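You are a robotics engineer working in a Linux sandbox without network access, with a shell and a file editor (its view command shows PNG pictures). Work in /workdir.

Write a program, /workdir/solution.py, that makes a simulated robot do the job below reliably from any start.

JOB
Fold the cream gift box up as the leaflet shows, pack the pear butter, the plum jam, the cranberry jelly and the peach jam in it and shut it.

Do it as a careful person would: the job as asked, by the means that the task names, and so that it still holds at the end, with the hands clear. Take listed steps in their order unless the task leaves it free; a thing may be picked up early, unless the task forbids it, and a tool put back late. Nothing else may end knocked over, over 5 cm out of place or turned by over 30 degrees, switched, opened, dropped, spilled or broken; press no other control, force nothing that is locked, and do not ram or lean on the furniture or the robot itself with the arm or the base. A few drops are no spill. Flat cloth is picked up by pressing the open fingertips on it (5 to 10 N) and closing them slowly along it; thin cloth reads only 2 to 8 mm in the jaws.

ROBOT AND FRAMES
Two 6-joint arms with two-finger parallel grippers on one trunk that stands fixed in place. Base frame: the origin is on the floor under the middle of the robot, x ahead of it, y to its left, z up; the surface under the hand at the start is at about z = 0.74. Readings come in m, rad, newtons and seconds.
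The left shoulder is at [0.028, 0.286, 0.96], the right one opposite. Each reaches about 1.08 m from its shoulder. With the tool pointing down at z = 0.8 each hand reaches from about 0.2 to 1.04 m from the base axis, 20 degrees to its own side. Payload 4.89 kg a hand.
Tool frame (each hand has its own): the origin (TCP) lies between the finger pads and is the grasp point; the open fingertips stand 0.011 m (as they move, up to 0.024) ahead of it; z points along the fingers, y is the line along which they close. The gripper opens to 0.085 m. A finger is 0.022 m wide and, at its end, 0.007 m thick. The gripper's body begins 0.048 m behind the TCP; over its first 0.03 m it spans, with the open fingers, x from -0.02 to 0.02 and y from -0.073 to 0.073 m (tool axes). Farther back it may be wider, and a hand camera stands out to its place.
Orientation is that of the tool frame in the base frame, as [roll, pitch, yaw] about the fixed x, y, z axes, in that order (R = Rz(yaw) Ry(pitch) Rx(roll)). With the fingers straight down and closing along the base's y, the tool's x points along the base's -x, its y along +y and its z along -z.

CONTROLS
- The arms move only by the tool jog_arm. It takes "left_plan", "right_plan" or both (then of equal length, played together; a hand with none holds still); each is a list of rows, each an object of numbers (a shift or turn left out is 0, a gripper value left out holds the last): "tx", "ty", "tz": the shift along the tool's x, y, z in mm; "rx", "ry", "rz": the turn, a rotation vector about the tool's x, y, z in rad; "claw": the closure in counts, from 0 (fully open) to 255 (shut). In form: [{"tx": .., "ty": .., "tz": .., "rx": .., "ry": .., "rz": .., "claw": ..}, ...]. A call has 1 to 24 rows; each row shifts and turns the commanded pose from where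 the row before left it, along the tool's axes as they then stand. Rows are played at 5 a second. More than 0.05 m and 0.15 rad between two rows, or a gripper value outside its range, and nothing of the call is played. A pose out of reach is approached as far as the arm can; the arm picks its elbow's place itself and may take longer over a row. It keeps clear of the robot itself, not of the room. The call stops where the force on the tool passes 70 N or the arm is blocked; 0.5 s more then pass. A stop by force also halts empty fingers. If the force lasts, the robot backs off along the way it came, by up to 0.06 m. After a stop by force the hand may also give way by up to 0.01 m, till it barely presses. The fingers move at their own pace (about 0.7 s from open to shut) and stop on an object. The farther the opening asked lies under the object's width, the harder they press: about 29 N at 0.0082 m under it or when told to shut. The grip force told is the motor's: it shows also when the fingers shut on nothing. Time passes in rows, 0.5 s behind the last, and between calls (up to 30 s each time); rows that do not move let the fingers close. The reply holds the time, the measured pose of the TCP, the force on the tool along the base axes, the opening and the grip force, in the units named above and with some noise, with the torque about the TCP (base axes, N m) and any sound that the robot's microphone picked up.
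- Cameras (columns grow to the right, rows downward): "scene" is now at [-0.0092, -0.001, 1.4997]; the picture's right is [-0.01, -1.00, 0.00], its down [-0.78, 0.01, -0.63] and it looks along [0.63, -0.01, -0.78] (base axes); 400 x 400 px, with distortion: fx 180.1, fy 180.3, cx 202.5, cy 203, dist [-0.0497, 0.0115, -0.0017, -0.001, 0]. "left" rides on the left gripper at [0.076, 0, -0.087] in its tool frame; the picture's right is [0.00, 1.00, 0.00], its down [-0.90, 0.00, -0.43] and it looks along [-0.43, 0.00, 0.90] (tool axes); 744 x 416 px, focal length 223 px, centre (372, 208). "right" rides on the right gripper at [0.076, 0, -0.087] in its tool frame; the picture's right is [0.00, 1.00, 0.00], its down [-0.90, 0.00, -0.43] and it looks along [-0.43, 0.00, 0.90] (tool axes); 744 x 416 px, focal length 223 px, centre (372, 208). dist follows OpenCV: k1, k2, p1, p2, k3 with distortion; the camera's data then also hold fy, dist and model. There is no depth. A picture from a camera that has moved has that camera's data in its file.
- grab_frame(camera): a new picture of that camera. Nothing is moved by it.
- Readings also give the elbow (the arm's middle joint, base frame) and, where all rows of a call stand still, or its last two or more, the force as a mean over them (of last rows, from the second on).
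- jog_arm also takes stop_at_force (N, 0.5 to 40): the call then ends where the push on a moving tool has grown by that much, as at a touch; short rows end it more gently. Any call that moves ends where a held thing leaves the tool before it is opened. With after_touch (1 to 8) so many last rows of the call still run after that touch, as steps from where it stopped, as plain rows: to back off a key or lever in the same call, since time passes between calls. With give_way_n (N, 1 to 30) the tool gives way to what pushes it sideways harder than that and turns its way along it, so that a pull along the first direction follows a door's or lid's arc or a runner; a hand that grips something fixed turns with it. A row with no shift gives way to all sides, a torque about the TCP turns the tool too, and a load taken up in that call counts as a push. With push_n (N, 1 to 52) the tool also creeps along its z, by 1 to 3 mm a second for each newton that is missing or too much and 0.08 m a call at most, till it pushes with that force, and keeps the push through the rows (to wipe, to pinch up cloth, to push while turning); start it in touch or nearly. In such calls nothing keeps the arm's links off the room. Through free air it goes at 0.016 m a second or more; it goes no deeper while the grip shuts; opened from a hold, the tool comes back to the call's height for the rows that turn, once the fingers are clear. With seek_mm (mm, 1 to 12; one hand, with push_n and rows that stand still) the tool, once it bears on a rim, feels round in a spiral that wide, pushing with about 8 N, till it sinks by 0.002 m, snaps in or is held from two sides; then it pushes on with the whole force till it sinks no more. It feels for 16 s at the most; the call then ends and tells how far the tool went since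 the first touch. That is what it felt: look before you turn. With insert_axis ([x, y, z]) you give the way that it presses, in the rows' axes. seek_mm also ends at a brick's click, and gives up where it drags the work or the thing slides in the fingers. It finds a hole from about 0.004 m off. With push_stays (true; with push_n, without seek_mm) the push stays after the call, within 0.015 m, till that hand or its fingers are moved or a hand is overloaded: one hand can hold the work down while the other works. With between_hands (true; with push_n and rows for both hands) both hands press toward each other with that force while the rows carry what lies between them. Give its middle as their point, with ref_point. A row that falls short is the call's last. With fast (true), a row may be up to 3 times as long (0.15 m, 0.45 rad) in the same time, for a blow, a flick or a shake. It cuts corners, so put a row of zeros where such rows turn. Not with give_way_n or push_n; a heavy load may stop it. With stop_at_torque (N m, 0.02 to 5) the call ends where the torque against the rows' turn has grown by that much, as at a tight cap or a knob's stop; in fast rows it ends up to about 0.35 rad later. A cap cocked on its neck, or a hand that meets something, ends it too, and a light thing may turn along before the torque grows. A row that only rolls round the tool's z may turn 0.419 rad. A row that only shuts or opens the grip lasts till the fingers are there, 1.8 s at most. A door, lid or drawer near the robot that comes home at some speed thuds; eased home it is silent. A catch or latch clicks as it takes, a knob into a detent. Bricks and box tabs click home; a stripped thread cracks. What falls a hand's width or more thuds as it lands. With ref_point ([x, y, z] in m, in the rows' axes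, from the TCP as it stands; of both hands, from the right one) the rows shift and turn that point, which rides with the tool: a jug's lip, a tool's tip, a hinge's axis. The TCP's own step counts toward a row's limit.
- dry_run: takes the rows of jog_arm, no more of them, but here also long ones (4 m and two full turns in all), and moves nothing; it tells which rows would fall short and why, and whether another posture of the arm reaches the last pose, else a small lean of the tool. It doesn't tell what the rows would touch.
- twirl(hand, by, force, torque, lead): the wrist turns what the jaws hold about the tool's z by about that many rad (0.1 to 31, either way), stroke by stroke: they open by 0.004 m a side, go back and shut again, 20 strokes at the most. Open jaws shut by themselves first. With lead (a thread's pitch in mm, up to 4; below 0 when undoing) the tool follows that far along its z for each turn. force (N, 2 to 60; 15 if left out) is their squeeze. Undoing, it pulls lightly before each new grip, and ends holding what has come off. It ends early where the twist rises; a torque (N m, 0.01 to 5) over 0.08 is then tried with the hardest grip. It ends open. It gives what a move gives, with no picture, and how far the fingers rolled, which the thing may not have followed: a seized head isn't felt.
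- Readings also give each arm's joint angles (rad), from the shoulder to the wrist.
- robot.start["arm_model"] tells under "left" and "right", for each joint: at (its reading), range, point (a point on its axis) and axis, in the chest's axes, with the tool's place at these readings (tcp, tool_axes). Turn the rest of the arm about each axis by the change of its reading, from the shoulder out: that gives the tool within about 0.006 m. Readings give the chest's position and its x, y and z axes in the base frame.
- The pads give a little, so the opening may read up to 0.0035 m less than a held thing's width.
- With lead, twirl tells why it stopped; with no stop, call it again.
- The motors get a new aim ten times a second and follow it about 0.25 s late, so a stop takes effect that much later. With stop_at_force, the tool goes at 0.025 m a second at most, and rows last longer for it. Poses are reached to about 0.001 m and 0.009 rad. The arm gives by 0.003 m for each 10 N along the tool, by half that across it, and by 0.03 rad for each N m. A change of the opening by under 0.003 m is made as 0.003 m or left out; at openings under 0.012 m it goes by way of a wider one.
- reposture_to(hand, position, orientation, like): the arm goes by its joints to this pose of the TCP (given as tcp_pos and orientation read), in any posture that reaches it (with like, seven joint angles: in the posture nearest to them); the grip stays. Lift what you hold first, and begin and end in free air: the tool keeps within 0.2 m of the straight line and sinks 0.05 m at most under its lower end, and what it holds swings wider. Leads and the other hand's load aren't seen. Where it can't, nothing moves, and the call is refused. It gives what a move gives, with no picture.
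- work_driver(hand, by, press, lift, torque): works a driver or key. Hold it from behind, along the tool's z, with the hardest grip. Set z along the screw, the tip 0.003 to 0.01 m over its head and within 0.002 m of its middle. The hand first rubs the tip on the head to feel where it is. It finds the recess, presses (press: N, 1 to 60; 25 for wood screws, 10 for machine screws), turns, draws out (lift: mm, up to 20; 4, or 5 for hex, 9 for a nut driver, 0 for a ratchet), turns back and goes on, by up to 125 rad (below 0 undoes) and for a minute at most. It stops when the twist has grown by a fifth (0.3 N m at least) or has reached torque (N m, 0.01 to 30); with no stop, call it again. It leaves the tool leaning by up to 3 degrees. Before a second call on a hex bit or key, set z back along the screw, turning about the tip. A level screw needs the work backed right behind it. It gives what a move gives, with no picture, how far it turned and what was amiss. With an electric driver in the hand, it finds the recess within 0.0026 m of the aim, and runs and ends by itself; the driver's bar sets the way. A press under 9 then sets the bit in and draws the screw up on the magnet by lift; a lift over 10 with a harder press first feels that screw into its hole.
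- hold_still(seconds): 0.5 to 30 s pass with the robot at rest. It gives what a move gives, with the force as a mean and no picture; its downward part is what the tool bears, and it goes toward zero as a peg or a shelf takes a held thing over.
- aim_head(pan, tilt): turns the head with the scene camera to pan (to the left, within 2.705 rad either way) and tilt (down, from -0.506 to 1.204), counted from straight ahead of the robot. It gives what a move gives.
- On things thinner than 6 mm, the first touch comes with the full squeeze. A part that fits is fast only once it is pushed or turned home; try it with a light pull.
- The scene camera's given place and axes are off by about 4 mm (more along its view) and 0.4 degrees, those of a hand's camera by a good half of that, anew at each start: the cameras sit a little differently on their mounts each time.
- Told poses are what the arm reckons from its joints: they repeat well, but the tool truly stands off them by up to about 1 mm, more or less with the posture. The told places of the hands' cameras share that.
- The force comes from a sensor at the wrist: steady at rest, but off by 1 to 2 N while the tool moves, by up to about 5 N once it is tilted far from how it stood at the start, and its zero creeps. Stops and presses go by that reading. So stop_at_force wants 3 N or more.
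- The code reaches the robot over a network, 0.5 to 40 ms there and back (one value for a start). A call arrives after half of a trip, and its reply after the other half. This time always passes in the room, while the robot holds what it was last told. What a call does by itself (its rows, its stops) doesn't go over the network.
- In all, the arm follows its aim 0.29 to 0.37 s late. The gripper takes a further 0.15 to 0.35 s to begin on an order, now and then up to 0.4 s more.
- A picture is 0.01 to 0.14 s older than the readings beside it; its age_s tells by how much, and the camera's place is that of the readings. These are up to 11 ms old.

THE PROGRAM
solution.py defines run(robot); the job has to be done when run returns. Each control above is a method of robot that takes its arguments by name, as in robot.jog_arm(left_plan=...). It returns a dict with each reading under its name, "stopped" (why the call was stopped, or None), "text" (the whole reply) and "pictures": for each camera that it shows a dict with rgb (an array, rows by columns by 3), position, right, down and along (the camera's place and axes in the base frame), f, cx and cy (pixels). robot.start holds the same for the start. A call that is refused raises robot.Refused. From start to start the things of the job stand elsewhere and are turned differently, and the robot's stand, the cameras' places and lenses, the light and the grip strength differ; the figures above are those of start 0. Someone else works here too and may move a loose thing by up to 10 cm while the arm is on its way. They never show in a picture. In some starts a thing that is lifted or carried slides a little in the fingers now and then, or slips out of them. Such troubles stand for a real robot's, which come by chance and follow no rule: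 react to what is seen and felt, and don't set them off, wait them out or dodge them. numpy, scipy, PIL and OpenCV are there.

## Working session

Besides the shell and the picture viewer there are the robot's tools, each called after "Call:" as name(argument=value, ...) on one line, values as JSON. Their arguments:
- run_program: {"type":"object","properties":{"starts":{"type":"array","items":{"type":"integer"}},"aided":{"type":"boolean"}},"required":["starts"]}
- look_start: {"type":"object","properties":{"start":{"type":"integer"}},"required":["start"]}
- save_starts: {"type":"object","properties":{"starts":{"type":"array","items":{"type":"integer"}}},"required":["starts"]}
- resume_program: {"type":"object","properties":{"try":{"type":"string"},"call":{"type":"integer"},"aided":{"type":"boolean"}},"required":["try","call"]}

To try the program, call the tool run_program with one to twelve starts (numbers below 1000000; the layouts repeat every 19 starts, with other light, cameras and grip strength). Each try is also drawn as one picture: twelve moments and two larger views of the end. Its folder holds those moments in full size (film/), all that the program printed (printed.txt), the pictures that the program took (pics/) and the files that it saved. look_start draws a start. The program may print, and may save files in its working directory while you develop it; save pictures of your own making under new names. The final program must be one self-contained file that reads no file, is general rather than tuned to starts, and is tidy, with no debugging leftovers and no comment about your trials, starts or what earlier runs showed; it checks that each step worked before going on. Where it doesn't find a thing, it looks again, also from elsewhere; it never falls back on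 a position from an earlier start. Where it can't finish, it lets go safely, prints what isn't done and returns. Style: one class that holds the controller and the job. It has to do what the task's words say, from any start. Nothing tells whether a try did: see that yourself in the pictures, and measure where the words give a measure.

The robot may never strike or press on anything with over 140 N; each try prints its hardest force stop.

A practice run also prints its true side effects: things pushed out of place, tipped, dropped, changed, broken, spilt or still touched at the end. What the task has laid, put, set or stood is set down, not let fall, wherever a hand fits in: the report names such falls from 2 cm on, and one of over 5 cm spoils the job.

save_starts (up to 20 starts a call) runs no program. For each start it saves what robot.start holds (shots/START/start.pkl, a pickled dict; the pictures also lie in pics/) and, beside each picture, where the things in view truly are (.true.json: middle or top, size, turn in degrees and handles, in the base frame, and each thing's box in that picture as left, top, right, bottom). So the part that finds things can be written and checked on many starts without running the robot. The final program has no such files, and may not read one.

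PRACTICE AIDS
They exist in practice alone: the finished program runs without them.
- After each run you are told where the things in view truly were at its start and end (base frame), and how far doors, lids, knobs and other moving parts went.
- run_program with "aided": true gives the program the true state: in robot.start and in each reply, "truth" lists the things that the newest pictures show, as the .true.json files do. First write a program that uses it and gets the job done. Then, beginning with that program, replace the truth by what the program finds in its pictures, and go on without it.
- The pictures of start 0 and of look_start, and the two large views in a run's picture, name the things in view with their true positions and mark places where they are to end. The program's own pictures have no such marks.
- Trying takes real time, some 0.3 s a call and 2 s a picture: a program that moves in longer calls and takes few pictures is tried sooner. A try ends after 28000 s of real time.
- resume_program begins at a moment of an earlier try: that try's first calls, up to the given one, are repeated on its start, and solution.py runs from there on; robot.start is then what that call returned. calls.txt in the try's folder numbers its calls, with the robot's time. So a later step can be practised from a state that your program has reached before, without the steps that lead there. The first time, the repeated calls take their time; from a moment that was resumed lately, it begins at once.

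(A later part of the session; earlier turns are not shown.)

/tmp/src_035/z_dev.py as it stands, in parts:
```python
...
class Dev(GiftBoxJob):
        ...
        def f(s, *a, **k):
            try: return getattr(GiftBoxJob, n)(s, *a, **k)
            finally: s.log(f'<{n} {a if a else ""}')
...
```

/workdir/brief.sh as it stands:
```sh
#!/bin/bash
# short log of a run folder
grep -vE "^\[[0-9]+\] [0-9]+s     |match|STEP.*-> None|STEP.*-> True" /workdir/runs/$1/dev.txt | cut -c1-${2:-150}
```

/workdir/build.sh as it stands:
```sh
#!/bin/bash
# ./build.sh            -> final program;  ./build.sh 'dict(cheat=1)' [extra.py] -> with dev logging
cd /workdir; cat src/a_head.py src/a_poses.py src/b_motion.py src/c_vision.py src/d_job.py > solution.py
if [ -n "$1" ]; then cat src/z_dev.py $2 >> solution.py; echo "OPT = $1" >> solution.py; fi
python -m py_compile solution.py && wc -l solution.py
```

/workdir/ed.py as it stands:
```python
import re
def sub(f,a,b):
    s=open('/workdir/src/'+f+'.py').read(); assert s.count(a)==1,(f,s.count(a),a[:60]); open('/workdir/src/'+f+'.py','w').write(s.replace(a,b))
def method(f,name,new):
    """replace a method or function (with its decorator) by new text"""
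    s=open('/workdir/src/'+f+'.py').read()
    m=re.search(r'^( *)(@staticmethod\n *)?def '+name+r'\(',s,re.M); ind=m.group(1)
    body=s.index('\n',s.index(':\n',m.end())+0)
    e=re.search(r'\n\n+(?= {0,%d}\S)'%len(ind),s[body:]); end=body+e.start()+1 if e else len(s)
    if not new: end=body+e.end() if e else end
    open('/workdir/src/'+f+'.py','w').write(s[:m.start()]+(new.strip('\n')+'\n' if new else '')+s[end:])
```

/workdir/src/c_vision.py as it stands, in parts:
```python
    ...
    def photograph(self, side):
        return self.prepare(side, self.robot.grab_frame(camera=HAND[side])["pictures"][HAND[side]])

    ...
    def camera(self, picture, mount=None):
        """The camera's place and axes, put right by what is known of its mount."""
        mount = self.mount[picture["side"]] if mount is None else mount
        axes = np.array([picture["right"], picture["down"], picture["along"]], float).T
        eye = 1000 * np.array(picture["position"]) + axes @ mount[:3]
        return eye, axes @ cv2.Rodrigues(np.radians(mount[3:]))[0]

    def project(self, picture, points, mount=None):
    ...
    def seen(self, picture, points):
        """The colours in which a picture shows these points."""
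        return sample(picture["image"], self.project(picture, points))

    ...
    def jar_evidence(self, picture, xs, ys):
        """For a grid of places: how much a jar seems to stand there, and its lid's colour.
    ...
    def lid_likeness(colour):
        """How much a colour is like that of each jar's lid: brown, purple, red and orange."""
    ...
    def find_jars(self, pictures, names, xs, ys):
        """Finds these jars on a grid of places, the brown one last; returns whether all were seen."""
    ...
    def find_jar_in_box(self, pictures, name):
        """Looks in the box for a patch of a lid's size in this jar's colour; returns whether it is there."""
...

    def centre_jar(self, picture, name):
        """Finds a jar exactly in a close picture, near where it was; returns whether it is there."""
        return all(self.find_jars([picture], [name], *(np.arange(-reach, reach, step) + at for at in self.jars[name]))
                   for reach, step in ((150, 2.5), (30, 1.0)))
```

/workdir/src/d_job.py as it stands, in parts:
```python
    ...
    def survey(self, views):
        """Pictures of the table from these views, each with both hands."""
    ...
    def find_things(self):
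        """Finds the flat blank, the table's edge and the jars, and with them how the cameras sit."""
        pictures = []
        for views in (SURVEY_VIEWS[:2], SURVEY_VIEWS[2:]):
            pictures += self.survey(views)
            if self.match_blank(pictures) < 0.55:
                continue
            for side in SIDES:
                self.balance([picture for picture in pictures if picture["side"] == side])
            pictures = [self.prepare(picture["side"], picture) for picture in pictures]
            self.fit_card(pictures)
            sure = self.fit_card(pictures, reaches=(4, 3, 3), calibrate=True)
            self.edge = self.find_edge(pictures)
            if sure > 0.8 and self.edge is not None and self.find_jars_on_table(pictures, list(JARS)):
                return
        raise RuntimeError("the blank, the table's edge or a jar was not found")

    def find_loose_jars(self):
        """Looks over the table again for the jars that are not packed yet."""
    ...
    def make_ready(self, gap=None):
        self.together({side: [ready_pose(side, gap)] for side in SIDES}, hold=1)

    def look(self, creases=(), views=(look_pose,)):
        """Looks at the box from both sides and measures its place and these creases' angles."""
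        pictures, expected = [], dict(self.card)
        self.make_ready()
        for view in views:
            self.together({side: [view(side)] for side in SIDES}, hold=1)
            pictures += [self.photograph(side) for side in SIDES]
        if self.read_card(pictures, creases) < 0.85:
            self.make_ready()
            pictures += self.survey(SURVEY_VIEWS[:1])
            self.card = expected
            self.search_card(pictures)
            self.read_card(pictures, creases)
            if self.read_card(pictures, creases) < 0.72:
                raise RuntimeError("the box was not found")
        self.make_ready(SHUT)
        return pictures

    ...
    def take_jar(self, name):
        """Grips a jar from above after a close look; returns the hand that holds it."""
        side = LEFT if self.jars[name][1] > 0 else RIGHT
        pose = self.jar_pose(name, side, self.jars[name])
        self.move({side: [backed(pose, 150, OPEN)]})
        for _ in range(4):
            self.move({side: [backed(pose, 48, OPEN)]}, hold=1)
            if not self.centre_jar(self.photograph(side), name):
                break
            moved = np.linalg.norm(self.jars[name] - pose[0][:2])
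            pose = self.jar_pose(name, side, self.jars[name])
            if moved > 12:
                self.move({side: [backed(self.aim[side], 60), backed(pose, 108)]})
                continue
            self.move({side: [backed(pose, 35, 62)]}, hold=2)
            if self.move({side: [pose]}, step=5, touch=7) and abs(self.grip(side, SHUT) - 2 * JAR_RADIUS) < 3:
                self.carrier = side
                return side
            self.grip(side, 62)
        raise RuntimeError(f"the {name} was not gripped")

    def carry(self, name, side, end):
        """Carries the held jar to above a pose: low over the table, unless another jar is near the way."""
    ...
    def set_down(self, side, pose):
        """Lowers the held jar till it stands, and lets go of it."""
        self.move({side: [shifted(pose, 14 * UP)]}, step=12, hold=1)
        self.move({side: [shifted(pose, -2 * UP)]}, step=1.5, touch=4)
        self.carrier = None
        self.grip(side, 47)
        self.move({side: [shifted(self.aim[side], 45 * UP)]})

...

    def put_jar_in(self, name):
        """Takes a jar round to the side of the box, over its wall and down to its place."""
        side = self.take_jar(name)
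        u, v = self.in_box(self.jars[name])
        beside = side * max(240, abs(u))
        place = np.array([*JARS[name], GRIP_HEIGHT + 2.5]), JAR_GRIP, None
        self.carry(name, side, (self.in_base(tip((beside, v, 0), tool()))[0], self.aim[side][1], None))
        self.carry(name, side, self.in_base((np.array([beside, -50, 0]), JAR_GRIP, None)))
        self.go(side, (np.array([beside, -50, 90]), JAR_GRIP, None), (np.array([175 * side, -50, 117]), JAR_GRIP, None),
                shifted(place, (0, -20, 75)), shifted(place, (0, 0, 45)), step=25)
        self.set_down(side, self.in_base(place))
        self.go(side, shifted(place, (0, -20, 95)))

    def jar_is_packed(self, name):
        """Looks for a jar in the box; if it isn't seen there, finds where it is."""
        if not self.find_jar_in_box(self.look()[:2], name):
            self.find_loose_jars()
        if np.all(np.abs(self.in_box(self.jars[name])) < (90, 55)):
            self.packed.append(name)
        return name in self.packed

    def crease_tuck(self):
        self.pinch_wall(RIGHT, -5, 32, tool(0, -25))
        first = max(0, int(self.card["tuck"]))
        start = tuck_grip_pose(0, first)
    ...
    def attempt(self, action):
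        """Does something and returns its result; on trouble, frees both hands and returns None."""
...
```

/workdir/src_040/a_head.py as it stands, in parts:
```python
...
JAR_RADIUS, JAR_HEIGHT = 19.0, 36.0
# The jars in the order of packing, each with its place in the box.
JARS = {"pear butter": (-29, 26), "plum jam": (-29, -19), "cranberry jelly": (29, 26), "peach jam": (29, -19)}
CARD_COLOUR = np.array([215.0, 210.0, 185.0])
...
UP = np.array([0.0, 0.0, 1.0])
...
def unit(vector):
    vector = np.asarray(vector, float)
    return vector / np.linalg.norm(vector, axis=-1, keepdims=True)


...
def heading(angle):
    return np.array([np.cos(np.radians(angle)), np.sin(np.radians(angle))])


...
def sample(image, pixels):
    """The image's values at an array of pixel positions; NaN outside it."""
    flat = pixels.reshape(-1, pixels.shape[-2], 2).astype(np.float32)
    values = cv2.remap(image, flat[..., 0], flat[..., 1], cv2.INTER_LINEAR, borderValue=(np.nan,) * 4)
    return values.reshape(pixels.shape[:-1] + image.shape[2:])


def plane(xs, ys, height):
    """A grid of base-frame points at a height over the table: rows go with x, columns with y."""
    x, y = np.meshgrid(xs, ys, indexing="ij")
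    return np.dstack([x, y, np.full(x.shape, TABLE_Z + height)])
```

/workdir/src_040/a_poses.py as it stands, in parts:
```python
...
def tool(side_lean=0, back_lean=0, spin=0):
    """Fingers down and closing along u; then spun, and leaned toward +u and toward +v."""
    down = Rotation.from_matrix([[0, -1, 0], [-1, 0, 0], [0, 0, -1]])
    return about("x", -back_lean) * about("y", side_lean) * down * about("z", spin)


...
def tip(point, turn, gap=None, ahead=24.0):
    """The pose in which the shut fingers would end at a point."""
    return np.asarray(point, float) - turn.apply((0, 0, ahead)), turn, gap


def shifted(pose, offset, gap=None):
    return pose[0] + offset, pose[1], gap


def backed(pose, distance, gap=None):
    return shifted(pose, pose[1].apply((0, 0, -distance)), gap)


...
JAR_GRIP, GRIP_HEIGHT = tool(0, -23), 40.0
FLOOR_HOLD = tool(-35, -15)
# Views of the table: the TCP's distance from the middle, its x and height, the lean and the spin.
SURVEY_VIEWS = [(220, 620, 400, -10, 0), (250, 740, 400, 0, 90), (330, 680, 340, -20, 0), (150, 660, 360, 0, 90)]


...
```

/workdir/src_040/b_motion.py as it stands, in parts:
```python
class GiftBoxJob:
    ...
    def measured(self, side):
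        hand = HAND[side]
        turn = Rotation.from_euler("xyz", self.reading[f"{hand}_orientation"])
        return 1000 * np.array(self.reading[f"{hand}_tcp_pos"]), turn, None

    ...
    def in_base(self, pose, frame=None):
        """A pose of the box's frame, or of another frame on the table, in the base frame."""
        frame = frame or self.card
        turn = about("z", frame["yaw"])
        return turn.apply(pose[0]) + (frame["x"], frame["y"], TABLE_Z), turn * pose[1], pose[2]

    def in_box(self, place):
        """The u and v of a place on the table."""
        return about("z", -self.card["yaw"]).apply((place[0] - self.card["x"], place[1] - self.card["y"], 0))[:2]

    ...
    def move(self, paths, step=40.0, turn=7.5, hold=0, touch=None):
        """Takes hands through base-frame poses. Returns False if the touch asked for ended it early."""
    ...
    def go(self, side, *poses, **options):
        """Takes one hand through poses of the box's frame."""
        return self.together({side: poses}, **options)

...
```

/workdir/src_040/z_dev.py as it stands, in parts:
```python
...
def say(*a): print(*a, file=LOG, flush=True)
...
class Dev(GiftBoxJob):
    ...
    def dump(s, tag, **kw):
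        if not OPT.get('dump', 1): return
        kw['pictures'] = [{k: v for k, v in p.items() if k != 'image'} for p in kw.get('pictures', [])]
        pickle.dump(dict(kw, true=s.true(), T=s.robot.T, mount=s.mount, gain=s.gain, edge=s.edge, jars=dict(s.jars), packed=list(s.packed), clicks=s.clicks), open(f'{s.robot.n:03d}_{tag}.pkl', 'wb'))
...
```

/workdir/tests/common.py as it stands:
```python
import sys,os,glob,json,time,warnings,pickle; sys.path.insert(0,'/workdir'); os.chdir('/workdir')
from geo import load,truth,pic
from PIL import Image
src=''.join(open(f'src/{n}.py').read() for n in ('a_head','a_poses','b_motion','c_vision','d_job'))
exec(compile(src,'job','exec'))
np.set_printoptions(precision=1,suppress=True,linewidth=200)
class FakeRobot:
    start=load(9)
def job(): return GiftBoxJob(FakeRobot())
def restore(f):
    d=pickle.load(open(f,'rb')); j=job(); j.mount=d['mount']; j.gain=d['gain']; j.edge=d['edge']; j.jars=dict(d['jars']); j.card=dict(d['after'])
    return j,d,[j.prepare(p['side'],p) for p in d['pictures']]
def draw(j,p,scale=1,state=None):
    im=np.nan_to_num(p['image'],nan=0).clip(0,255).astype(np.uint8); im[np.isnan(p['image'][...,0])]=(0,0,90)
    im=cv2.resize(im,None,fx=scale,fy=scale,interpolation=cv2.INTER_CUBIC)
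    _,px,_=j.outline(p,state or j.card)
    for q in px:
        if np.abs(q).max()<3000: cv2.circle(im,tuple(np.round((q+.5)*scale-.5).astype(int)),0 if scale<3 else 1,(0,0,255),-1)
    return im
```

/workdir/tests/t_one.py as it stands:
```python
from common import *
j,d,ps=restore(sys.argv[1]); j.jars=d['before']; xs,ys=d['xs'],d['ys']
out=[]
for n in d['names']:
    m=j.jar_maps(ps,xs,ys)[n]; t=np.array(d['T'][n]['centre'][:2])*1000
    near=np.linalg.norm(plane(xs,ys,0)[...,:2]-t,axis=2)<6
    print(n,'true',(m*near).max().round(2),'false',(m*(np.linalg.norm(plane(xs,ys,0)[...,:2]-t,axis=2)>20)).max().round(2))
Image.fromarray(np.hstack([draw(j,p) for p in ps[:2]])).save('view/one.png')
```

```bash
cd /workdir; ./brief.sh 041_start19 170 | tail -20; for r in runs/041_*; do echo $r $(grep -c RESYNC $r/dev.txt) $(grep -c "STOP" $r/dev.txt) $(grep -c "TROUBLE" $r/dev.txt) $(grep -c "heard" $r/dev.txt) $(grep LOOK $r/dev.txt | awk '{print $4}' | sort | head -1) $(grep -c "blank_is_at_edge  -> False" $r/dev.txt); done
```

```text
[6] 5s JARS True pear [837. 171.] e[-1. -1.] plum [696. 321.] e[ 0. -4.] cran [ 624. -306.] e[-1.  0.] peac [ 840. -297.] e[-2.  1.] score  |  | box [-0.9  0.3] 0.4
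[6] 5s STEP from 0: work_place_is_clear  -> False |  | box [-0.9  0.3] 0.4
[9] 12s JARS True pear [836. 172.] e[-1.5  0. ] score [0.23] |  | box [-0.9  0.3] 0.4
[21] 32s JARS False cran [ 624. -306.] e[-1.  0.] score  |  | box [-0.9  0.3] 0.4
[21] TROUBLE RuntimeError('the cranberry jelly was not gripped')
[33] 46s JARS True pear [834. 285.] e[-1. -5.] plum [696. 321.] e[ 0. -4.] cran [ 624. -306.] e[-1.  0.] peac [ 840. -297.] e[-2.  1.] score  |  | box [-0.7  0.3] 0.3
[33] 46s STEP from 27: work_place_is_clear  -> False |  | box [-0.7  0.3] 0.3
[36] 52s JARS False cran [ 624. -306.] e[-1.  0.] score  |  | box [-0.7  0.3] 0.3
[36] TROUBLE RuntimeError('the cranberry jelly was not gripped')
[46] 64s JARS True pear [834. 285.] e[-1. -5.] plum [696. 321.] e[ 0. -4.] cran [ 624. -306.] e[-1.  0.] peac [ 840. -297.] e[-2.  1.] score  |  | box [-0.9  0.4] 0.4
[46] 64s STEP from 40: work_place_is_clear  -> False |  | box [-0.9  0.4] 0.4
[49] 70s JARS False cran [ 624. -306.] e[-1.  0.] score  |  | box [-0.9  0.4] 0.4
[49] TROUBLE RuntimeError('the cranberry jelly was not gripped')
[59] 82s JARS True pear [834. 285.] e[-1. -5.] plum [696. 321.] e[ 0. -4.] cran [ 624. -306.] e[-1.  0.] peac [ 840. -297.] e[-2.  1.] score  |  | box [-0.8  0.4] 0.4
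[59] 82s STEP from 53: work_place_is_clear  -> False |  | box [-0.8  0.4] 0.4
[62] 88s JARS False cran [ 624. -306.] e[-1.  0.] score  |  | box [-0.8  0.4] 0.4
[62] TROUBLE RuntimeError('the cranberry jelly was not gripped')
[72] 100s JARS True pear [834. 285.] e[-1. -5.] plum [696. 321.] e[ 0. -4.] cran [ 624. -306.] e[-1.  0.] peac [ 840. -300.] e[-2. -2.] score  |  | box [-0.9  0.2] 0.3
[72] 100s STEP from 66: work_place_is_clear  -> False |  | box [-0.9  0.2] 0.3
runs/041_start14 7 5 0 2 0.91 1
runs/041_start15 6 4 0 2 0.90 1
runs/041_start16 9 5 0 2 0.90 1
runs/041_start17 12 4 0 2 0.91 1
runs/041_start18 11 3 0 2 0.88 0
runs/041_start19 0 0 4 0 0
runs/041_start20 6 5 0 2 0.89 1
runs/041_start21 16 0 0 2 0.90 1
```

```bash
cd /workdir/tests; python t_one.py runs/041_start19/021_jars.pkl; cat > t_col.py <<'E'
from common import *
j,d,ps=restore(sys.argv[1]); n=d['names'][0]; t=np.array(d['T'][n]['centre'][:2])*1000
xs,ys=np.arange(-20,21,2.5)+t[0],np.arange(-20,21,2.5)+t[1]
for p in ps:
    s,c=j.jar_evidence(p,xs,ys); print(s[8,8],c[8,8],j.lid_likeness(c[8,8]),j.gain[p['side']])
E
python t_col.py runs/041_start19/021_jars.pkl
```

```text
cranberry jelly true 0.0 false 0.0
nan [219.5 204.1 199.5] [0. 0. 0. 0.] [0.9 0.9 0.9]
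```

View /workdir/view/one.png

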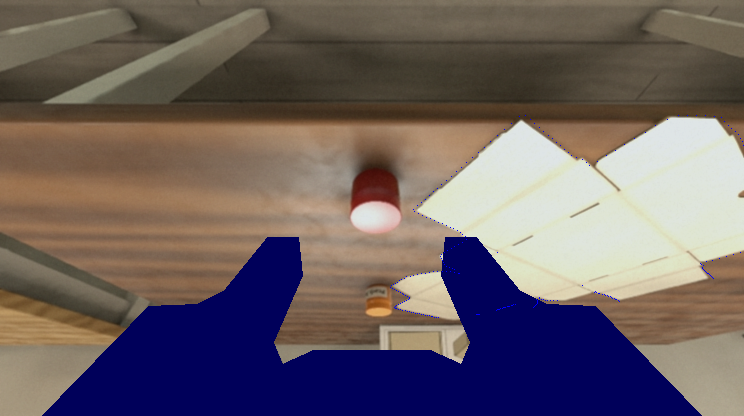

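```bash
cd /workdir; cat > /tmp/e.py <<'E'
import sys; sys.path.insert(0,'/workdir')
from ed import *
method('c_vision','jar_maps','''
    def jar_maps(self, pictures, xs, ys):
        """For each jar and each place of a grid, how surely the pictures show it standing there.

        Glare can wash a lid out, so its colour does not count where that jar was last seen.
        """
        places, total, count = plane(xs, ys, 0)[..., :2], 0, 0
        familiar = [np.linalg.norm(places - self.jars.get(name, np.inf), axis=2) < 12 for name in JARS]
        for picture in pictures:
            score, colour = self.jar_evidence(picture, xs, ys)
            total += np.nan_to_num(score) * np.maximum(self.lid_likeness(colour), familiar)
            count += np.isfinite(score)
        return dict(zip(JARS, total / np.maximum(count, min(2, len(pictures)))))
''')
E
python /tmp/e.py; cd tests; cat > t_jall.py <<'E'
# regression over all saved jar searches: true score, best false score, error
from common import *
from multiprocessing import Pool
def one(f):
    j,d,ps=restore(f); j.jars=dict(d['before']); xs,ys=d['xs'],d['ys']; j.packed=d.get('packed',[])
    if len(xs)<70 and xs[1]-xs[0]==2: return []
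    maps=j.jar_maps(ps,xs,ys); P=plane(xs,ys,0)[...,:2]; out=[]
    T={n:np.array(d['T'][n]['centre'][:2])*1000 for n in JARS}
    far=np.min([np.linalg.norm(P-t,axis=2) for t in T.values()],axis=0)>33
    ok=j.find_jars(ps,d['names'],xs,ys)
    for n in d['names']:
        m=maps[n]*(P[...,0]>j.edge[0]+5); dist=np.linalg.norm(P-T[n],axis=2)
        out.append((f[5:],n[:4],len(ps),float((m*(dist<6)).max()),float((m*far).max()),float(np.linalg.norm(j.jars[n]-T[n])) if ok else 999))
    return out
if __name__=='__main__':
    fs=[f for a in sys.argv[1:] for f in sorted(glob.glob('runs/'+a+'/*_jars.pkl'))]
    R=sum(Pool(2).map(one,fs),[])
    for close in (True,False):
        for n in ('pear','plum','cran','peac'):
            r=np.array([x[3:] for x in R if (x[2]==1)==close and x[1]==n])
            print('close' if close else 'survey',n,len(r),'true min/med %.2f %.2f false max %.2f err max %.1f'%(r[:,0].min(),np.median(r[:,0]),r[:,1].max(),r[:,2].max()))
    for x in R:
        if x[3]<0.17 or x[4]>0.7*x[3] or x[5]>6: print('%s %s %d %.2f %.2f %.1f'%x)
E
time python t_jall.py '040_*' '041_*' 039_start5
```

```text
close pear 18 true min/med 0.23 0.30 false max 0.08 err max 3.6
close plum 22 true min/med 0.33 0.42 false max 0.00 err max 3.5
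close cran 19 true min/med 0.26 0.38 false max 0.00 err max 7.0
close peac 16 true min/med 0.27 0.49 false max 0.01 err max 13.5
survey pear 30 true min/med 0.17 0.23 false max 0.16 err max 5.1
survey plum 31 true min/med 0.35 0.38 false max 0.00 err max 4.0
survey cran 31 true min/med 0.21 0.32 false max 0.01 err max 5.0
survey peac 32 true min/med 0.36 0.48 false max 0.03 err max 5.1
041_start14/361_jars.pkl peac 1 0.27 0.00 13.5
041_start19/046_jars.pkl pear 4 0.23 0.16 5.1
041_start21/306_jars.pkl cran 1 0.26 0.00 7.0
real	0m24.206s
user	0m44.128s
sys	0m1.738s
```

```bash
cd /workdir/tests; cat > t_one.py <<'E'
from common import *
ims=[]
for f in sys.argv[1:]:
    j,d,ps=restore('runs/'+f); j.jars=dict(d['before']); xs,ys=d['xs'],d['ys']; n=d['names'][0]
    P=plane(xs,ys,0)[...,:2]; m=j.jar_maps(ps,xs,ys)[n]*(P[...,0]>j.edge[0]+5); T={k:np.array(d['T'][k]['centre'][:2])*1000 for k in JARS}
    far=np.min([np.linalg.norm(P-t,axis=2) for t in T.values()],axis=0)>33
    best=P.reshape(-1,2)[m.argmax()]; fal=P.reshape(-1,2)[(m*far).argmax()]
    print(f,n,'before',j.jars.get(n),'true',T[n],'best',best,m.max().round(2),'false',fal,(m*far).max().round(2))
    for p in ps:
        im=draw(j,p); q=best if len(ps)==1 else fal
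        c=j.project(p,np.array([*q,776.])).astype(int)
        if not(0<c[0]<744 and 0<c[1]<416): continue
        im=np.pad(im,((60,60),(60,60),(0,0)))[c[1]:c[1]+120,c[0]:c[0]+120]; im=cv2.resize(im,None,fx=2,fy=2,interpolation=cv2.INTER_CUBIC); cv2.circle(im,(121,121),2,(0,255,0),-1); ims.append(im)
Image.fromarray(np.hstack(ims)).save('view/one.png')
E
python t_one.py 041_start14/361_jars.pkl 041_start21/306_jars.pkl 041_start19/046_jars.pkl; grep -E "^\[(35[5-9]|36[0-6])\]" ../runs/041_start14/dev.txt | cut -c1-140
```

```text
041_start14/361_jars.pkl peach jam before [ 914. -321.] true [ 915. -321.] best [ 901.5 -321. ] 0.29 false [ 969.  -348.5] 0.0
041_start21/306_jars.pkl cranberry jelly before [ 637. -408.] true [ 627. -480.] best [ 627. -473.] 0.32 false [ 627.  -405.5] 0.0
041_start19/046_jars.pkl pear butter before [834. 285.] true [835. 290.] best [834. 285.] 0.23 false [1038. -141.] 0.16
[355] 742s     l[-128.2    9.1  286.3] F[ 0.1  0.2 -0.5] g84.8 e1.0/6 r[128.1  10.9 285.2] F[-0.1  0.1 -1. ] g85.3 e1.3/4 |  | box [-1.2 -1.
[357] 742s LOOK 0.94 at 700 3 -88.6 moved 0.2 B=91(90) F=90(89) |  | box [-1.4 -1.4] -0.4
[358] 746s     l[-230.7  -46.2  176.6] F[0.5 0.5 0.1] g0.0 e0.8/3 r[231.  -44.8 175.4] F[-0.1  1.  -0.5] g0.0 e1.7/3 |  | box [-1.4 -1.4] -0
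[358] 746s INBOX True cran [723. -25.] e[-1.9  0.2] uv [28. 22.] |  | box [-1.4 -1.4] -0.4
[358] 746s STEP from 353: jar_is_packed ('cranberry jelly',) -> True |  | box [-1.4 -1.4] -0.4
[359] 748s     r[326.9 158.3 155.2] F[-0.5  0.2  0.2] g85.3 e2.2/7 |  | box [-1.4 -1.4] -0.4
[360] 750s     r[327.6 197.9  60.5] F[-0.3 -0.6 -0.5] g85.3 e0.0/6 |  | box [-1.4 -1.4] -0.4
[361] 750s JARS True peac [ 904. -321.] e[-10.5   0. ] score [0.23] |  | box [-1.4 -1.4] -0.4
[362] 751s     r[328.3 191.9  50.9] F[ 0.4  0.7 -0.1] g59.1 e0.8/6 |  | box [-1.4 -1.4] -0.4
[363] 753s     r[328.9 206.1  18.8] F[-0.1 -0.2 -0.7] g59.1 e1.1/6 |  | box [-1.4 -1.4] -0.4
[364] 755s     r[328.8 206.   18.9] F[-0.2  0.  -0.4] g37.5 e1.1/6 |  | box [-1.4 -1.4] -0.4
[365] 756s     r[328.7 205.7  32. ] F[-0.4  0.5 -2.3] g37.5 e0.2/6 |  | box [-1.4 -1.4] -0.4
[366] 759s     r[329.9 -40.8  32. ] F[ 0.2  0.6 -1.2] g37.5 e1.4/8 |  | box [-1.4 -1.4] -0.4
```

View /workdir/view/one.png

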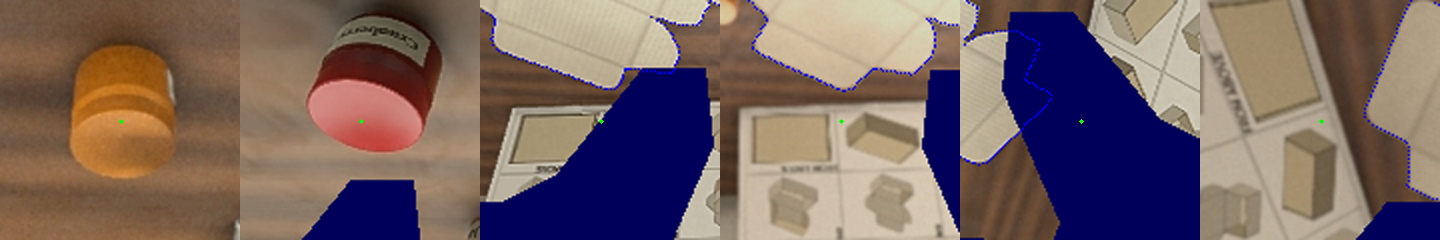

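```bash
cd /workdir; grep -E "INBOX" runs/041_start14/dev.txt | cut -c1-100; cat > /tmp/e.py <<'E'
import sys; sys.path.insert(0,'/workdir')
from ed import *
method('c_vision','centre_jar','''
    def centre_jar(self, picture, name):
        """Finds a jar in a close picture, near where it was, and fits its outline; returns whether it is there."""
        if not self.find_jars([picture], [name], *(np.arange(-150, 150, 2.5) + at for at in self.jars[name])):
            return False
        places = plane(*(np.arange(-18, 18.1) + at for at in self.jars[name]), 0).reshape(-1, 1, 3)
        toward = np.degrees(np.arctan2(*(self.camera(picture)[0][:2] - self.jars[name])[::-1]))
        turns, heights, up = JAR_OUTLINE.T
        offsets = np.column_stack([*JAR_RADIUS * heading(toward + turns), heights])
        directions = np.column_stack([*(1 - up) * heading(toward + turns + 90), up])
        middle = places.mean(axis=0) + offsets
        normals = unit(self.project(picture, middle + directions) - self.project(picture, middle))[:, ::-1] * (1, -1)
        shades = cv2.GaussianBlur(np.sqrt(picture["image"] + 10), (5, 5), 0.8)
        pixels = self.project(picture, places + offsets)
        change = np.linalg.norm(sample(shades, pixels + normals) - sample(shades, pixels - normals), axis=2)
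        self.jars[name] = places[np.tanh(np.nan_to_num(change) / SAT).sum(axis=1).argmax(), 0, :2]
        return True
''')
sub('a_head','''# The jars in the order''','''# A jar's outline from above: the turn from the camera's side, the height and whether it runs upright.
JAR_OUTLINE = np.array([(turn, JAR_HEIGHT, 0) for turn in range(0, 360, 10)]
                       + [(turn, 1, 0) for turn in range(-70, 71, 10)]
                       + [(turn, height, 1) for turn in (-82, 82) for height in range(4, 36, 4)], float)
SAT = 1.0
# The jars in the order''')
E
python /tmp/e.py; cd tests; cat > t_cj.py <<'E'
import common
from common import *
fs=[f for a in sys.argv[1:] for f in sorted(glob.glob('runs/'+a+'/*_jars.pkl'))]; C=[]
for f in fs:
    j,d,ps=restore(f)
    if len(ps)!=1 or d['xs'][1]-d['xs'][0]!=2.5: continue
    j.jars=dict(d['before']); n=d['names'][0]; t=np.array(d['T'][n]['centre'][:2])*1000
    if not j.find_jars(ps,[n],d['xs'],d['ys']): print('none',f); continue
    j.find_jars=lambda *a:True; C.append((f,j,ps[0],n,t,j.jars[n].copy()))
for sat in (0.5,1,2):
    common.SAT=sat; E=[]
    for f,j,p,n,t,c in C:
        j.jars[n]=c; j.centre_jar(p,n); a=unit(j.camera(p)[0][:2]-t); e=j.jars[n]-t; E.append((e@a,e@a[::-1]*1 if 0 else a[0]*e[1]-a[1]*e[0]))
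        if np.linalg.norm(e)>3.5: print('  ',f,n,e)
    E=np.array(E); print(sat,len(E),'mean',E.mean(0),'std',E.std(0),'max',np.abs(E).max(0))
E
python t_cj.py '040_*' '041_*' '039_*' '038_*'
```

```text
[320] 681s INBOX True pear [728.  34.] e[1.8 1.6] uv [-30.  28.] |  | box [-1.1 -1.5] -0.5
[339] 714s INBOX True plum [682.  32.] e[0.6 0.4] uv [-30. -18.] |  | box [-1.2 -1.3] -0.4
[358] 746s INBOX True cran [723. -25.] e[-1.9  0.2] uv [28. 22.] |  | box [-1.4 -1.4] -0.4
[377] 780s INBOX True peac [687. -27.] e[-6.2 -0.4] TILT29 uv [ 30. -16.] |  | box [-1.  -1.8] 0.2
none runs/038_start5/012_jars.pkl
none runs/038_start5/015_jars.pkl
none runs/038_start5/021_jars.pkl
none runs/038_start5/041_jars.pkl
none runs/038_start5/044_jars.pkl
none runs/038_start5/050_jars.pkl
none runs/038_start5/070_jars.pkl
none runs/038_start5/073_jars.pkl
none runs/038_start5/079_jars.pkl
none runs/038_start5/099_jars.pkl
none runs/038_start5/102_jars.pkl
none runs/038_start5/108_jars.pkl
   runs/040_start12/009_jars.pkl plum jam [ 3.5 -1. ]
   runs/041_start15/009_jars.pkl plum jam [-3.5 -1.5]
   runs/041_start21/306_jars.pkl cranberry jelly [-1.  9.]
   runs/041_start21/309_jars.pkl cranberry jelly [-2.  3.]
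   runs/039_start4/312_jars.pkl pear butter [ 4.  -0.5]
0.5 86 mean [ 0.3 -0.2] std [1.6 1.3] max [5.8 7. ]
   runs/040_start11/351_jars.pkl cranberry jelly [3.5 0.5]
   runs/040_start12/009_jars.pkl plum jam [ 3.5 -1. ]
   runs/041_start21/306_jars.pkl cranberry jelly [-1.  9.]
   runs/039_start4/312_jars.pkl pear butter [ 4.  -0.5]
1 86 mean [-0.1 -0.2] std [1.5 1.3] max [5.8 7. ]
   runs/040_start11/351_jars.pkl cranberry jelly [3.5 0.5]
   runs/040_start12/009_jars.pkl plum jam [ 3.5 -1. ]
   runs/041_start21/306_jars.pkl cranberry jelly [1. 8.]
   runs/039_start4/312_jars.pkl pear butter [ 4.  -0.5]
2 86 mean [-0.8 -0.2] std [1.3 1.3] max [3.5 7.2]
```

```bash
cd /workdir; sed -i 's/np.tanh(np.nan_to_num(change) \/ SAT)/np.tanh(np.nan_to_num(change) \/ 1.5)/' src/c_vision.py; sed -i '/^SAT = /d' src/a_head.py; cd tests; cat > t_fp.py <<'E'
from common import *
from multiprocessing import Pool
def one(f):
    j,d,ps=restore(f); xs,ys=d['xs'],d['ys']
    if len(ps)<4 or 'pear butter' not in d['names']: return None
    P=plane(xs,ys,0)[...,:2]; T={n:np.array(d['T'][n]['centre'][:2])*1000 for n in JARS}
    L=[]
    for p in ps:
        s,c=j.jar_evidence(p,xs,ys); L.append(s*j.lid_likeness(c)[0])
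    L=np.array(L); far=(np.min([np.linalg.norm(P-t,axis=2) for t in T.values()],axis=0)>33)&(P[...,0]>j.edge[0]+5)
    return f[5:],L.astype(np.float32),np.linalg.norm(P-T['pear butter'],axis=2)<6,far,P-(j.edge[0],0)
if __name__=='__main__':
    fs=[f for a in sys.argv[1:] for f in sorted(glob.glob('runs/'+a+'/*_jars.pkl'))]
    R=[r for r in Pool(2).map(one,fs) if r]; pickle.dump(R,open('/tmp/fp.pkl','wb'))
    np.set_printoptions(precision=2)
    for f,L,near,far,P in R:
        m=np.nan_to_num(L).sum(0)/np.maximum(np.isfinite(L).sum(0),2)
        a=np.unravel_index((m*near).argmax(),m.shape); b=np.unravel_index((m*far).argmax(),m.shape)
        if m[b]>0.45*m[a]: print(f,'%.2f'%m[a],L[:,a[0],a[1]],'| %.2f'%m[b],L[:,b[0],b[1]],P[b].round())
    print(len(R))
E
python t_fp.py '040_*' '041_*' '039_*' '038_*'
```

```text
040_start13/006_jars.pkl 0.20 [0.05 0.32 0.1  0.33] | 0.10 [ nan 0.03  nan 0.17] [493. -90.]
041_start15/006_jars.pkl 0.18 [0.35  nan  nan  nan] | 0.08 [0.01 0.05  nan 0.18] [ 403. -165.]
041_start15/036_jars.pkl 0.17 [0.35  nan  nan  nan] | 0.08 [0.01 0.09 0.   0.22] [ 403. -168.]
041_start17/006_jars.pkl 0.27 [0.16 0.32 0.31 0.32] | 0.13 [ nan 0.02  nan 0.24] [ 457. -111.]
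041_start19/046_jars.pkl 0.23 [0.37 0.32 0.05 0.17] | 0.16 [ nan 0.02  nan 0.3 ] [ 469. -141.]
039_start4/309_jars.pkl 0.16 [0.12 0.08 0.27 0.19] | 0.08 [ 0.28  0.01  0.01 -0.  ] [133.  99.]
47
```

```bash
cd /workdir; cat > /tmp/e.py <<'E'
import sys; sys.path.insert(0,'/workdir')
from ed import *
method('c_vision','jar_maps','''
    def jar_maps(self, pictures, xs, ys):
        """For each jar and each place of a grid, how surely the pictures show it standing there.

        Of several pictures the most telling one is left out, so that two must agree. Glare can wash
        a lid out, so its colour does not count where that jar was last seen.
        """
        places, layers = plane(xs, ys, 0)[..., :2], []
        familiar = [np.linalg.norm(places - self.jars.get(name, np.inf), axis=2) < 12 for name in JARS]
        for picture in pictures:
            score, colour = self.jar_evidence(picture, xs, ys)
            layers.append(score * np.maximum(self.lid_likeness(colour), familiar))
        total = np.nansum(layers, axis=0) - np.nan_to_num(layers).max(axis=0) * (len(pictures) > 1)
        return dict(zip(JARS, total / np.maximum(np.isfinite(layers).sum(axis=0) - 1, 1)))
''')
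E
python /tmp/e.py; cd tests; sed -i 's/x\[3\]<0.17 or x\[4\]>0.7/x[3]<0.15 or x[4]>0.5/' t_jall.py; python t_jall.py '040_*' '041_*' 039_start5 '038_start[1-46]' | grep -v "^close"
```

```text
survey pear 39 true min/med 0.00 0.20 false max 0.08 err max 999.0
survey plum 40 true min/med 0.33 0.37 false max 0.00 err max 999.0
survey cran 40 true min/med 0.00 0.30 false max 0.00 err max 999.0
survey peac 41 true min/med 0.31 0.46 false max 0.01 err max 999.0
041_start14/361_jars.pkl peac 1 0.27 0.00 13.5
041_start15/006_jars.pkl pear 4 0.00 0.03 999.0
041_start15/006_jars.pkl plum 4 0.35 0.00 999.0
041_start15/006_jars.pkl cran 4 0.38 0.00 999.0
041_start15/006_jars.pkl peac 4 0.38 0.00 999.0
041_start15/036_jars.pkl pear 4 0.00 0.03 999.0
041_start15/036_jars.pkl plum 4 0.35 0.00 999.0
041_start15/036_jars.pkl cran 4 0.29 0.00 999.0
041_start15/036_jars.pkl peac 4 0.37 0.00 999.0
041_start16/006_jars.pkl pear 4 0.21 0.02 999.0
041_start16/006_jars.pkl plum 4 0.40 0.00 999.0
041_start16/006_jars.pkl cran 4 0.00 0.00 999.0
041_start16/006_jars.pkl peac 4 0.52 0.00 999.0
041_start16/024_jars.pkl pear 4 0.22 0.02 999.0
041_start16/024_jars.pkl plum 4 0.39 0.00 999.0
041_start16/024_jars.pkl cran 4 0.00 0.00 999.0
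041_start16/024_jars.pkl peac 4 0.52 0.00 999.0
041_start21/306_jars.pkl cran 1 0.26 0.00 7.0
```

```bash
cd /workdir; cat > /tmp/e.py <<'E'
import sys; sys.path.insert(0,'/workdir')
from ed import *
sub('a_head','JARS = {"pear butter": (-29, 26), "plum jam": (-29, -19), "cranberry jelly": (29, 26), "peach jam": (29, -19)}',
 'JARS = {"pear butter": (-30, 28), "plum jam": (-30, -19), "cranberry jelly": (30, 28), "peach jam": (30, -19)}')
sub('a_poses','''# Views of the table: the TCP's distance from the middle, its x and height, the lean and the spin.
SURVEY_VIEWS = [(220, 620, 400, -10, 0), (250, 740, 400, 0, 90), (330, 680, 340, -20, 0), (150, 660, 360, 0, 90)]
''','''# Rounds of views of the table: the TCP's distance from the middle, its x and height, the lean and the spin.
SURVEYS = [[(220, 620, 400, -10, 0), (250, 740, 400, 0, 90)],
           [(330, 640, 340, -20, 0), (150, 660, 360, 0, 90)],
           [(280, 680, 360, 0, -60), (380, 720, 330, -10, 0)]]
''')
s=open('/workdir/src/d_job.py').read()
s=s.replace('for views in (SURVEY_VIEWS[:2], SURVEY_VIEWS[2:]):','for views in SURVEYS:').replace('SURVEY_VIEWS[:1]','SURVEYS[0][:1]')
open('/workdir/src/d_job.py','w').write(s)
method('d_job','put_jar_in','''
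    def is_in_box(self, name):
        return np.all(np.abs(self.in_box(self.jars[name])) < (90, 55))

    def put_jar_in(self, name):
        """Takes a jar round to the side of the box, over its wall and down to its place."""
        side = self.take_jar(name)
        place = np.array([*JARS[name], GRIP_HEIGHT + 2.5]), JAR_GRIP, None
        if self.is_in_box(name):
            self.move({side: [shifted(self.aim[side], 45 * UP)]}, step=12)
        else:
            u, v = self.in_box(self.jars[name])
            beside = side * max(240, abs(u))
            self.carry(name, side, (self.in_base(tip((beside, v, 0), tool()))[0], self.aim[side][1], None))
            self.carry(name, side, self.in_base(tip((beside, -50, 0), JAR_GRIP, ahead=0)))
            self.go(side, *(tip(point, JAR_GRIP, ahead=0) for point in ((beside, -50, 90), (175 * side, -50, 117))),
                    shifted(place, (0, -20, 75)), step=25)
        for du, dv in ((0, 0), (0, 6), (6, 6), (0, -6)):
            spot = shifted(place, np.sign(place[0]) * (du, dv, 0))
            self.go(side, shifted(spot, 45 * UP), step=25, hold=1)
            if self.go(side, shifted(spot, 24 * UP), step=2, touch=4):
                self.set_down(side, self.in_base(spot))
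                self.go(side, shifted(spot, (0, -20, 95)))
                return
        raise RuntimeError(f"there is no room in the box for the {name}")
''')
method('d_job','jar_is_packed','''
    def jar_is_packed(self, name):
        """Looks whether a jar stands in the box and leaves room for the rest; if it isn't seen there, finds it."""
        if not self.find_jar_in_box(self.look()[:2], name):
            self.find_loose_jars()
        offsets = [np.abs(self.in_box(self.jars[name]) - place) for other, place in JARS.items()
                   if other != name and other not in self.packed]
        if self.is_in_box(name) and all(du > 50 or dv > 38 for du, dv in offsets):
            self.packed.append(name)
        return name in self.packed
''')
E
python /tmp/e.py; cat tests/t_kin.py | head -70
```

```text
from common import *
import model, arm, traceback
MAP={'tuck':'tuck','lid':'lid','front':'front','back':'back'}
for s,n in (('right','R'),('left','L')):
    MAP.update({f'{s} front ear':'fear'+n,f'{s} back ear':'bear'+n,f'{s} outer wall':'outer'+n,f'{s} wall top':'top'+n,f'{s} inner wall':'inner'+n,f'{s} wing':'wing'+n})
class R:
    Refused=KeyError
    def __init__(s): s.start=dict(load(9)); s.r=dict(s.start,stopped=None,text='heard: click'); s.rows=0; s.g={'left':85,'right':85}; s.low=[]
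    def hold_still(s,seconds): s.rows+=5*seconds; return s.r
    def grab_frame(s,camera): return s.start
    def jog_arm(s,**k):
        for h in ('left','right'):
            if h+'_plan' not in k: continue
            p=np.array(s.r[h+'_tcp_pos']); Q=Rotation.from_euler('xyz',s.r[h+'_orientation']); assert len(k[h+'_plan'])<=24
            worst={}
            for row in k[h+'_plan']:
                d=np.array([row['tx'],row['ty'],row['tz']]); rv=np.array([row['rx'],row['ry'],row['rz']]); assert np.linalg.norm(d)<=50 and np.linalg.norm(rv)<=0.15
                p=p+Q.apply(d)/1000; Q=Q*Rotation.from_rotvec(rv)
                if 'claw' in row: s.g[h]=np.interp(-row['claw'],[-claw_counts(g) for g in range(86)],range(86))
                ik=arm.ik(h,p,Q)
                if ik['sing']<20 or abs(ik['q7'])>160 or ik['D']>0.79 or ik['w1'][2]<0.83: worst['arm']=ik
                B=about('z',-J.card['yaw']); lp=B.apply(p*1000-(J.card['x'],J.card['y'],740))
                if CHECK and np.linalg.norm(d)>0:
                    for t in model.clear({MAP[n]:J.card[n] for n in MAP},lp,B*Q,s.g[h],edge=J.edge[0]-7-J.card['x'],lim=4).split('; '):
                        if t: key,v=t.split(' '); worst[key]=min(worst.get(key,(99,)),(float(v.split('@')[0]),v))
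            s.r=dict(s.r,**{h+'_tcp_pos':p,h+'_orientation':Q.as_euler('xyz'),h+'_finger_gap':max(s.g[h],J.thick)/1000})
            fr=[f for f in traceback.extract_stack() if f.filename=='job' and f.name not in('go','move','together','run','<lambda>','attempt','achieve')]
            if worst and fr: print(h[0],'/'.join(f'{f.name}:{f.lineno}' for f in fr[-2:]),' '.join(f"{k}={v[1] if k!='arm' else v}" for k,v in worst.items())[:210])
        s.rows+=len(next(iter(k.values())))+2.5
        return s.r
class K(GiftBoxJob):
    thick=0
    def find_things(s): pass
    def find_jars(s,p,names,xs,ys):
        s.jars[names[0]]=s.in_base((np.array([*JARS[names[0]],0]),tool(),None))[0][:2]; return True
    def centre_jar(s,*a): return True
    def match_blank(s,*a): return 1
    def read_card(s,p,e=()): return 1
    def note(s,r): s.reading=r; s.clicks+=1
    def force(s,side): return np.array([0,0,max(0,(746-s.aim[side][0][2]+20)*0)])
    def press(s,side,u,v,turn,force=23):
        pose=tip((u,v,2+standoff(turn,UP)),turn); s.go(side,pose); return pose
    def grip(s,side,gap,hold=2):
        super().grip(side,gap,hold); n=traceback.extract_stack()[-2].name
        return {'pinch_wall':6.4,'take_jar':38,'crease_tuck':2,'roll_side':6}.get(n,gap)
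    def gap(s,side): return 38
CHECK=len(sys.argv)>1
rb=R(); J=K(rb); T=truth(9); J.card.update(x=714,y=-12,yaw=-94); J.edge=(520,0); J.jars={n:np.array(T[n]['centre'][:2])*1000 for n in JARS}
J.run(); print(rb.rows/5,'s',J.jars)
```

```bash
cd /workdir/tests; sed -i 's/    def find_jars(s,p,names,xs,ys):/    def find_jar_in_box(s,p,name):/; s/s.jars\[names\[0\]\]=s.in_base((np.array(\[\*JARS\[names\[0\]\],0\])/s.jars[name]=s.in_base((np.array([*JARS[name],0])/; s/    def find_things(s): pass/    def find_things(s): [s.survey(v) for v in SURVEYS]/' t_kin.py; python t_kin.py | tail; python t_kin.py 1 | grep -E "put_jar|survey" | cut -c1-170 | head -20
```

```text
r raise_side:1085/play:403 arm={'q1': -15, 'sing': 24, 'q7': 10, 'D': np.float64(0.258), 'W': array([ 0.4, -0.4,  0.8]), 'w1': array([ 0.3, -0.5,  0.8]), 'E': array([ 0.4, -0.5,  1.2])}
l raise_side:1085/play:403 arm={'q1': -15, 'sing': 24, 'q7': -4, 'D': np.float64(0.275), 'W': array([0.4, 0.4, 0.8]), 'w1': array([0.3, 0.5, 0.8]), 'E': array([0.4, 0.5, 1.2])}
l fold_wings:1181/play:403 arm={'q1': 25, 'sing': 67, 'q7': -8, 'D': np.float64(0.476), 'W': array([0.4, 0.1, 0.9]), 'w1': array([0.5, 0.2, 0.8]), 'E': array([0.4, 0.3, 1.2])}
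r fold_wings:1181/play:403 arm={'q1': 27, 'sing': 62, 'q7': 10, 'D': np.float64(0.48), 'W': array([ 0.4, -0.1,  0.9]), 'w1': array([ 0.5, -0.2,  0.8]), 'E': array([ 0.4, -0.3,  1.2])}
l grip:427/play:403 arm={'q1': 25, 'sing': 67, 'q7': -8, 'D': np.float64(0.476), 'W': array([0.4, 0.1, 0.9]), 'w1': array([0.5, 0.2, 0.8]), 'E': array([0.4, 0.3, 1.2])}
l let_go:457/play:403 arm={'q1': 28, 'sing': 64, 'q7': -9, 'D': np.float64(0.435), 'W': array([0.4, 0.1, 0.9]), 'w1': array([0.4, 0.2, 0.8]), 'E': array([0.4, 0.3, 1.2])}
r grip:427/play:403 arm={'q1': 27, 'sing': 62, 'q7': 10, 'D': np.float64(0.48), 'W': array([ 0.4, -0.1,  0.9]), 'w1': array([ 0.5, -0.2,  0.8]), 'E': array([ 0.4, -0.3,  1.2])}
r let_go:457/play:403 arm={'q1': 30, 'sing': 59, 'q7': 11, 'D': np.float64(0.442), 'W': array([ 0.4, -0.1,  0.9]), 'w1': array([ 0.4, -0.2,  0.8]), 'E': array([ 0.4, -0.2,  1.2])}
The box is folded, packed and shut.
708.5 s {'pear butter': array([728.8,  29.3]), 'plum jam': array([681.8,  30.5]), 'cranberry jelly': array([727.2, -30.7]), 'peach jam': array([680.2, -29.5])}
```

```bash
cd /workdir; mkdir -p exp2; cat > exp2/slip.py <<'E'
def main(j):
    j.find_things()
    def one(name):
        side = j.take_jar(name); pose = j.aim[side]; t0 = j.robot.t; say(f'LIFT {name} at {t0:.1f}')
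        j.move({side: [shifted(pose, 77 * UP)]}, step=25)
        for k in range(2):
            j.move({side: [shifted(pose, (0, -60 * side, 77)), shifted(pose, 77 * UP)]}, step=25, hold=1)
            j.photograph(side); t = j.robot.T[name]; say('   in hand', j.aim[side][1].inv().apply(np.array(t['centre']) * 1000 - j.measured(side)[0]), t.get('tilt'))
        j.set_down(side, pose); j.move({side: [backed(j.aim[side], 110)]}); return True
    for k in range(8):
        name = list(JARS)[k % 4]
        if not j.attempt(lambda: one(name)):
            j.make_ready(); ps = j.survey(SURVEYS[0]); j.dump('slip', pictures=ps, after=dict(j.card)); t = j.robot.T[name]
            say('AFTER SLIP', name, j.jars[name], t['centre'], t.get('tilt')); return
E
./build.sh 'dict(main=main)' exp2/slip.py
```

```text
1380 solution.py
```

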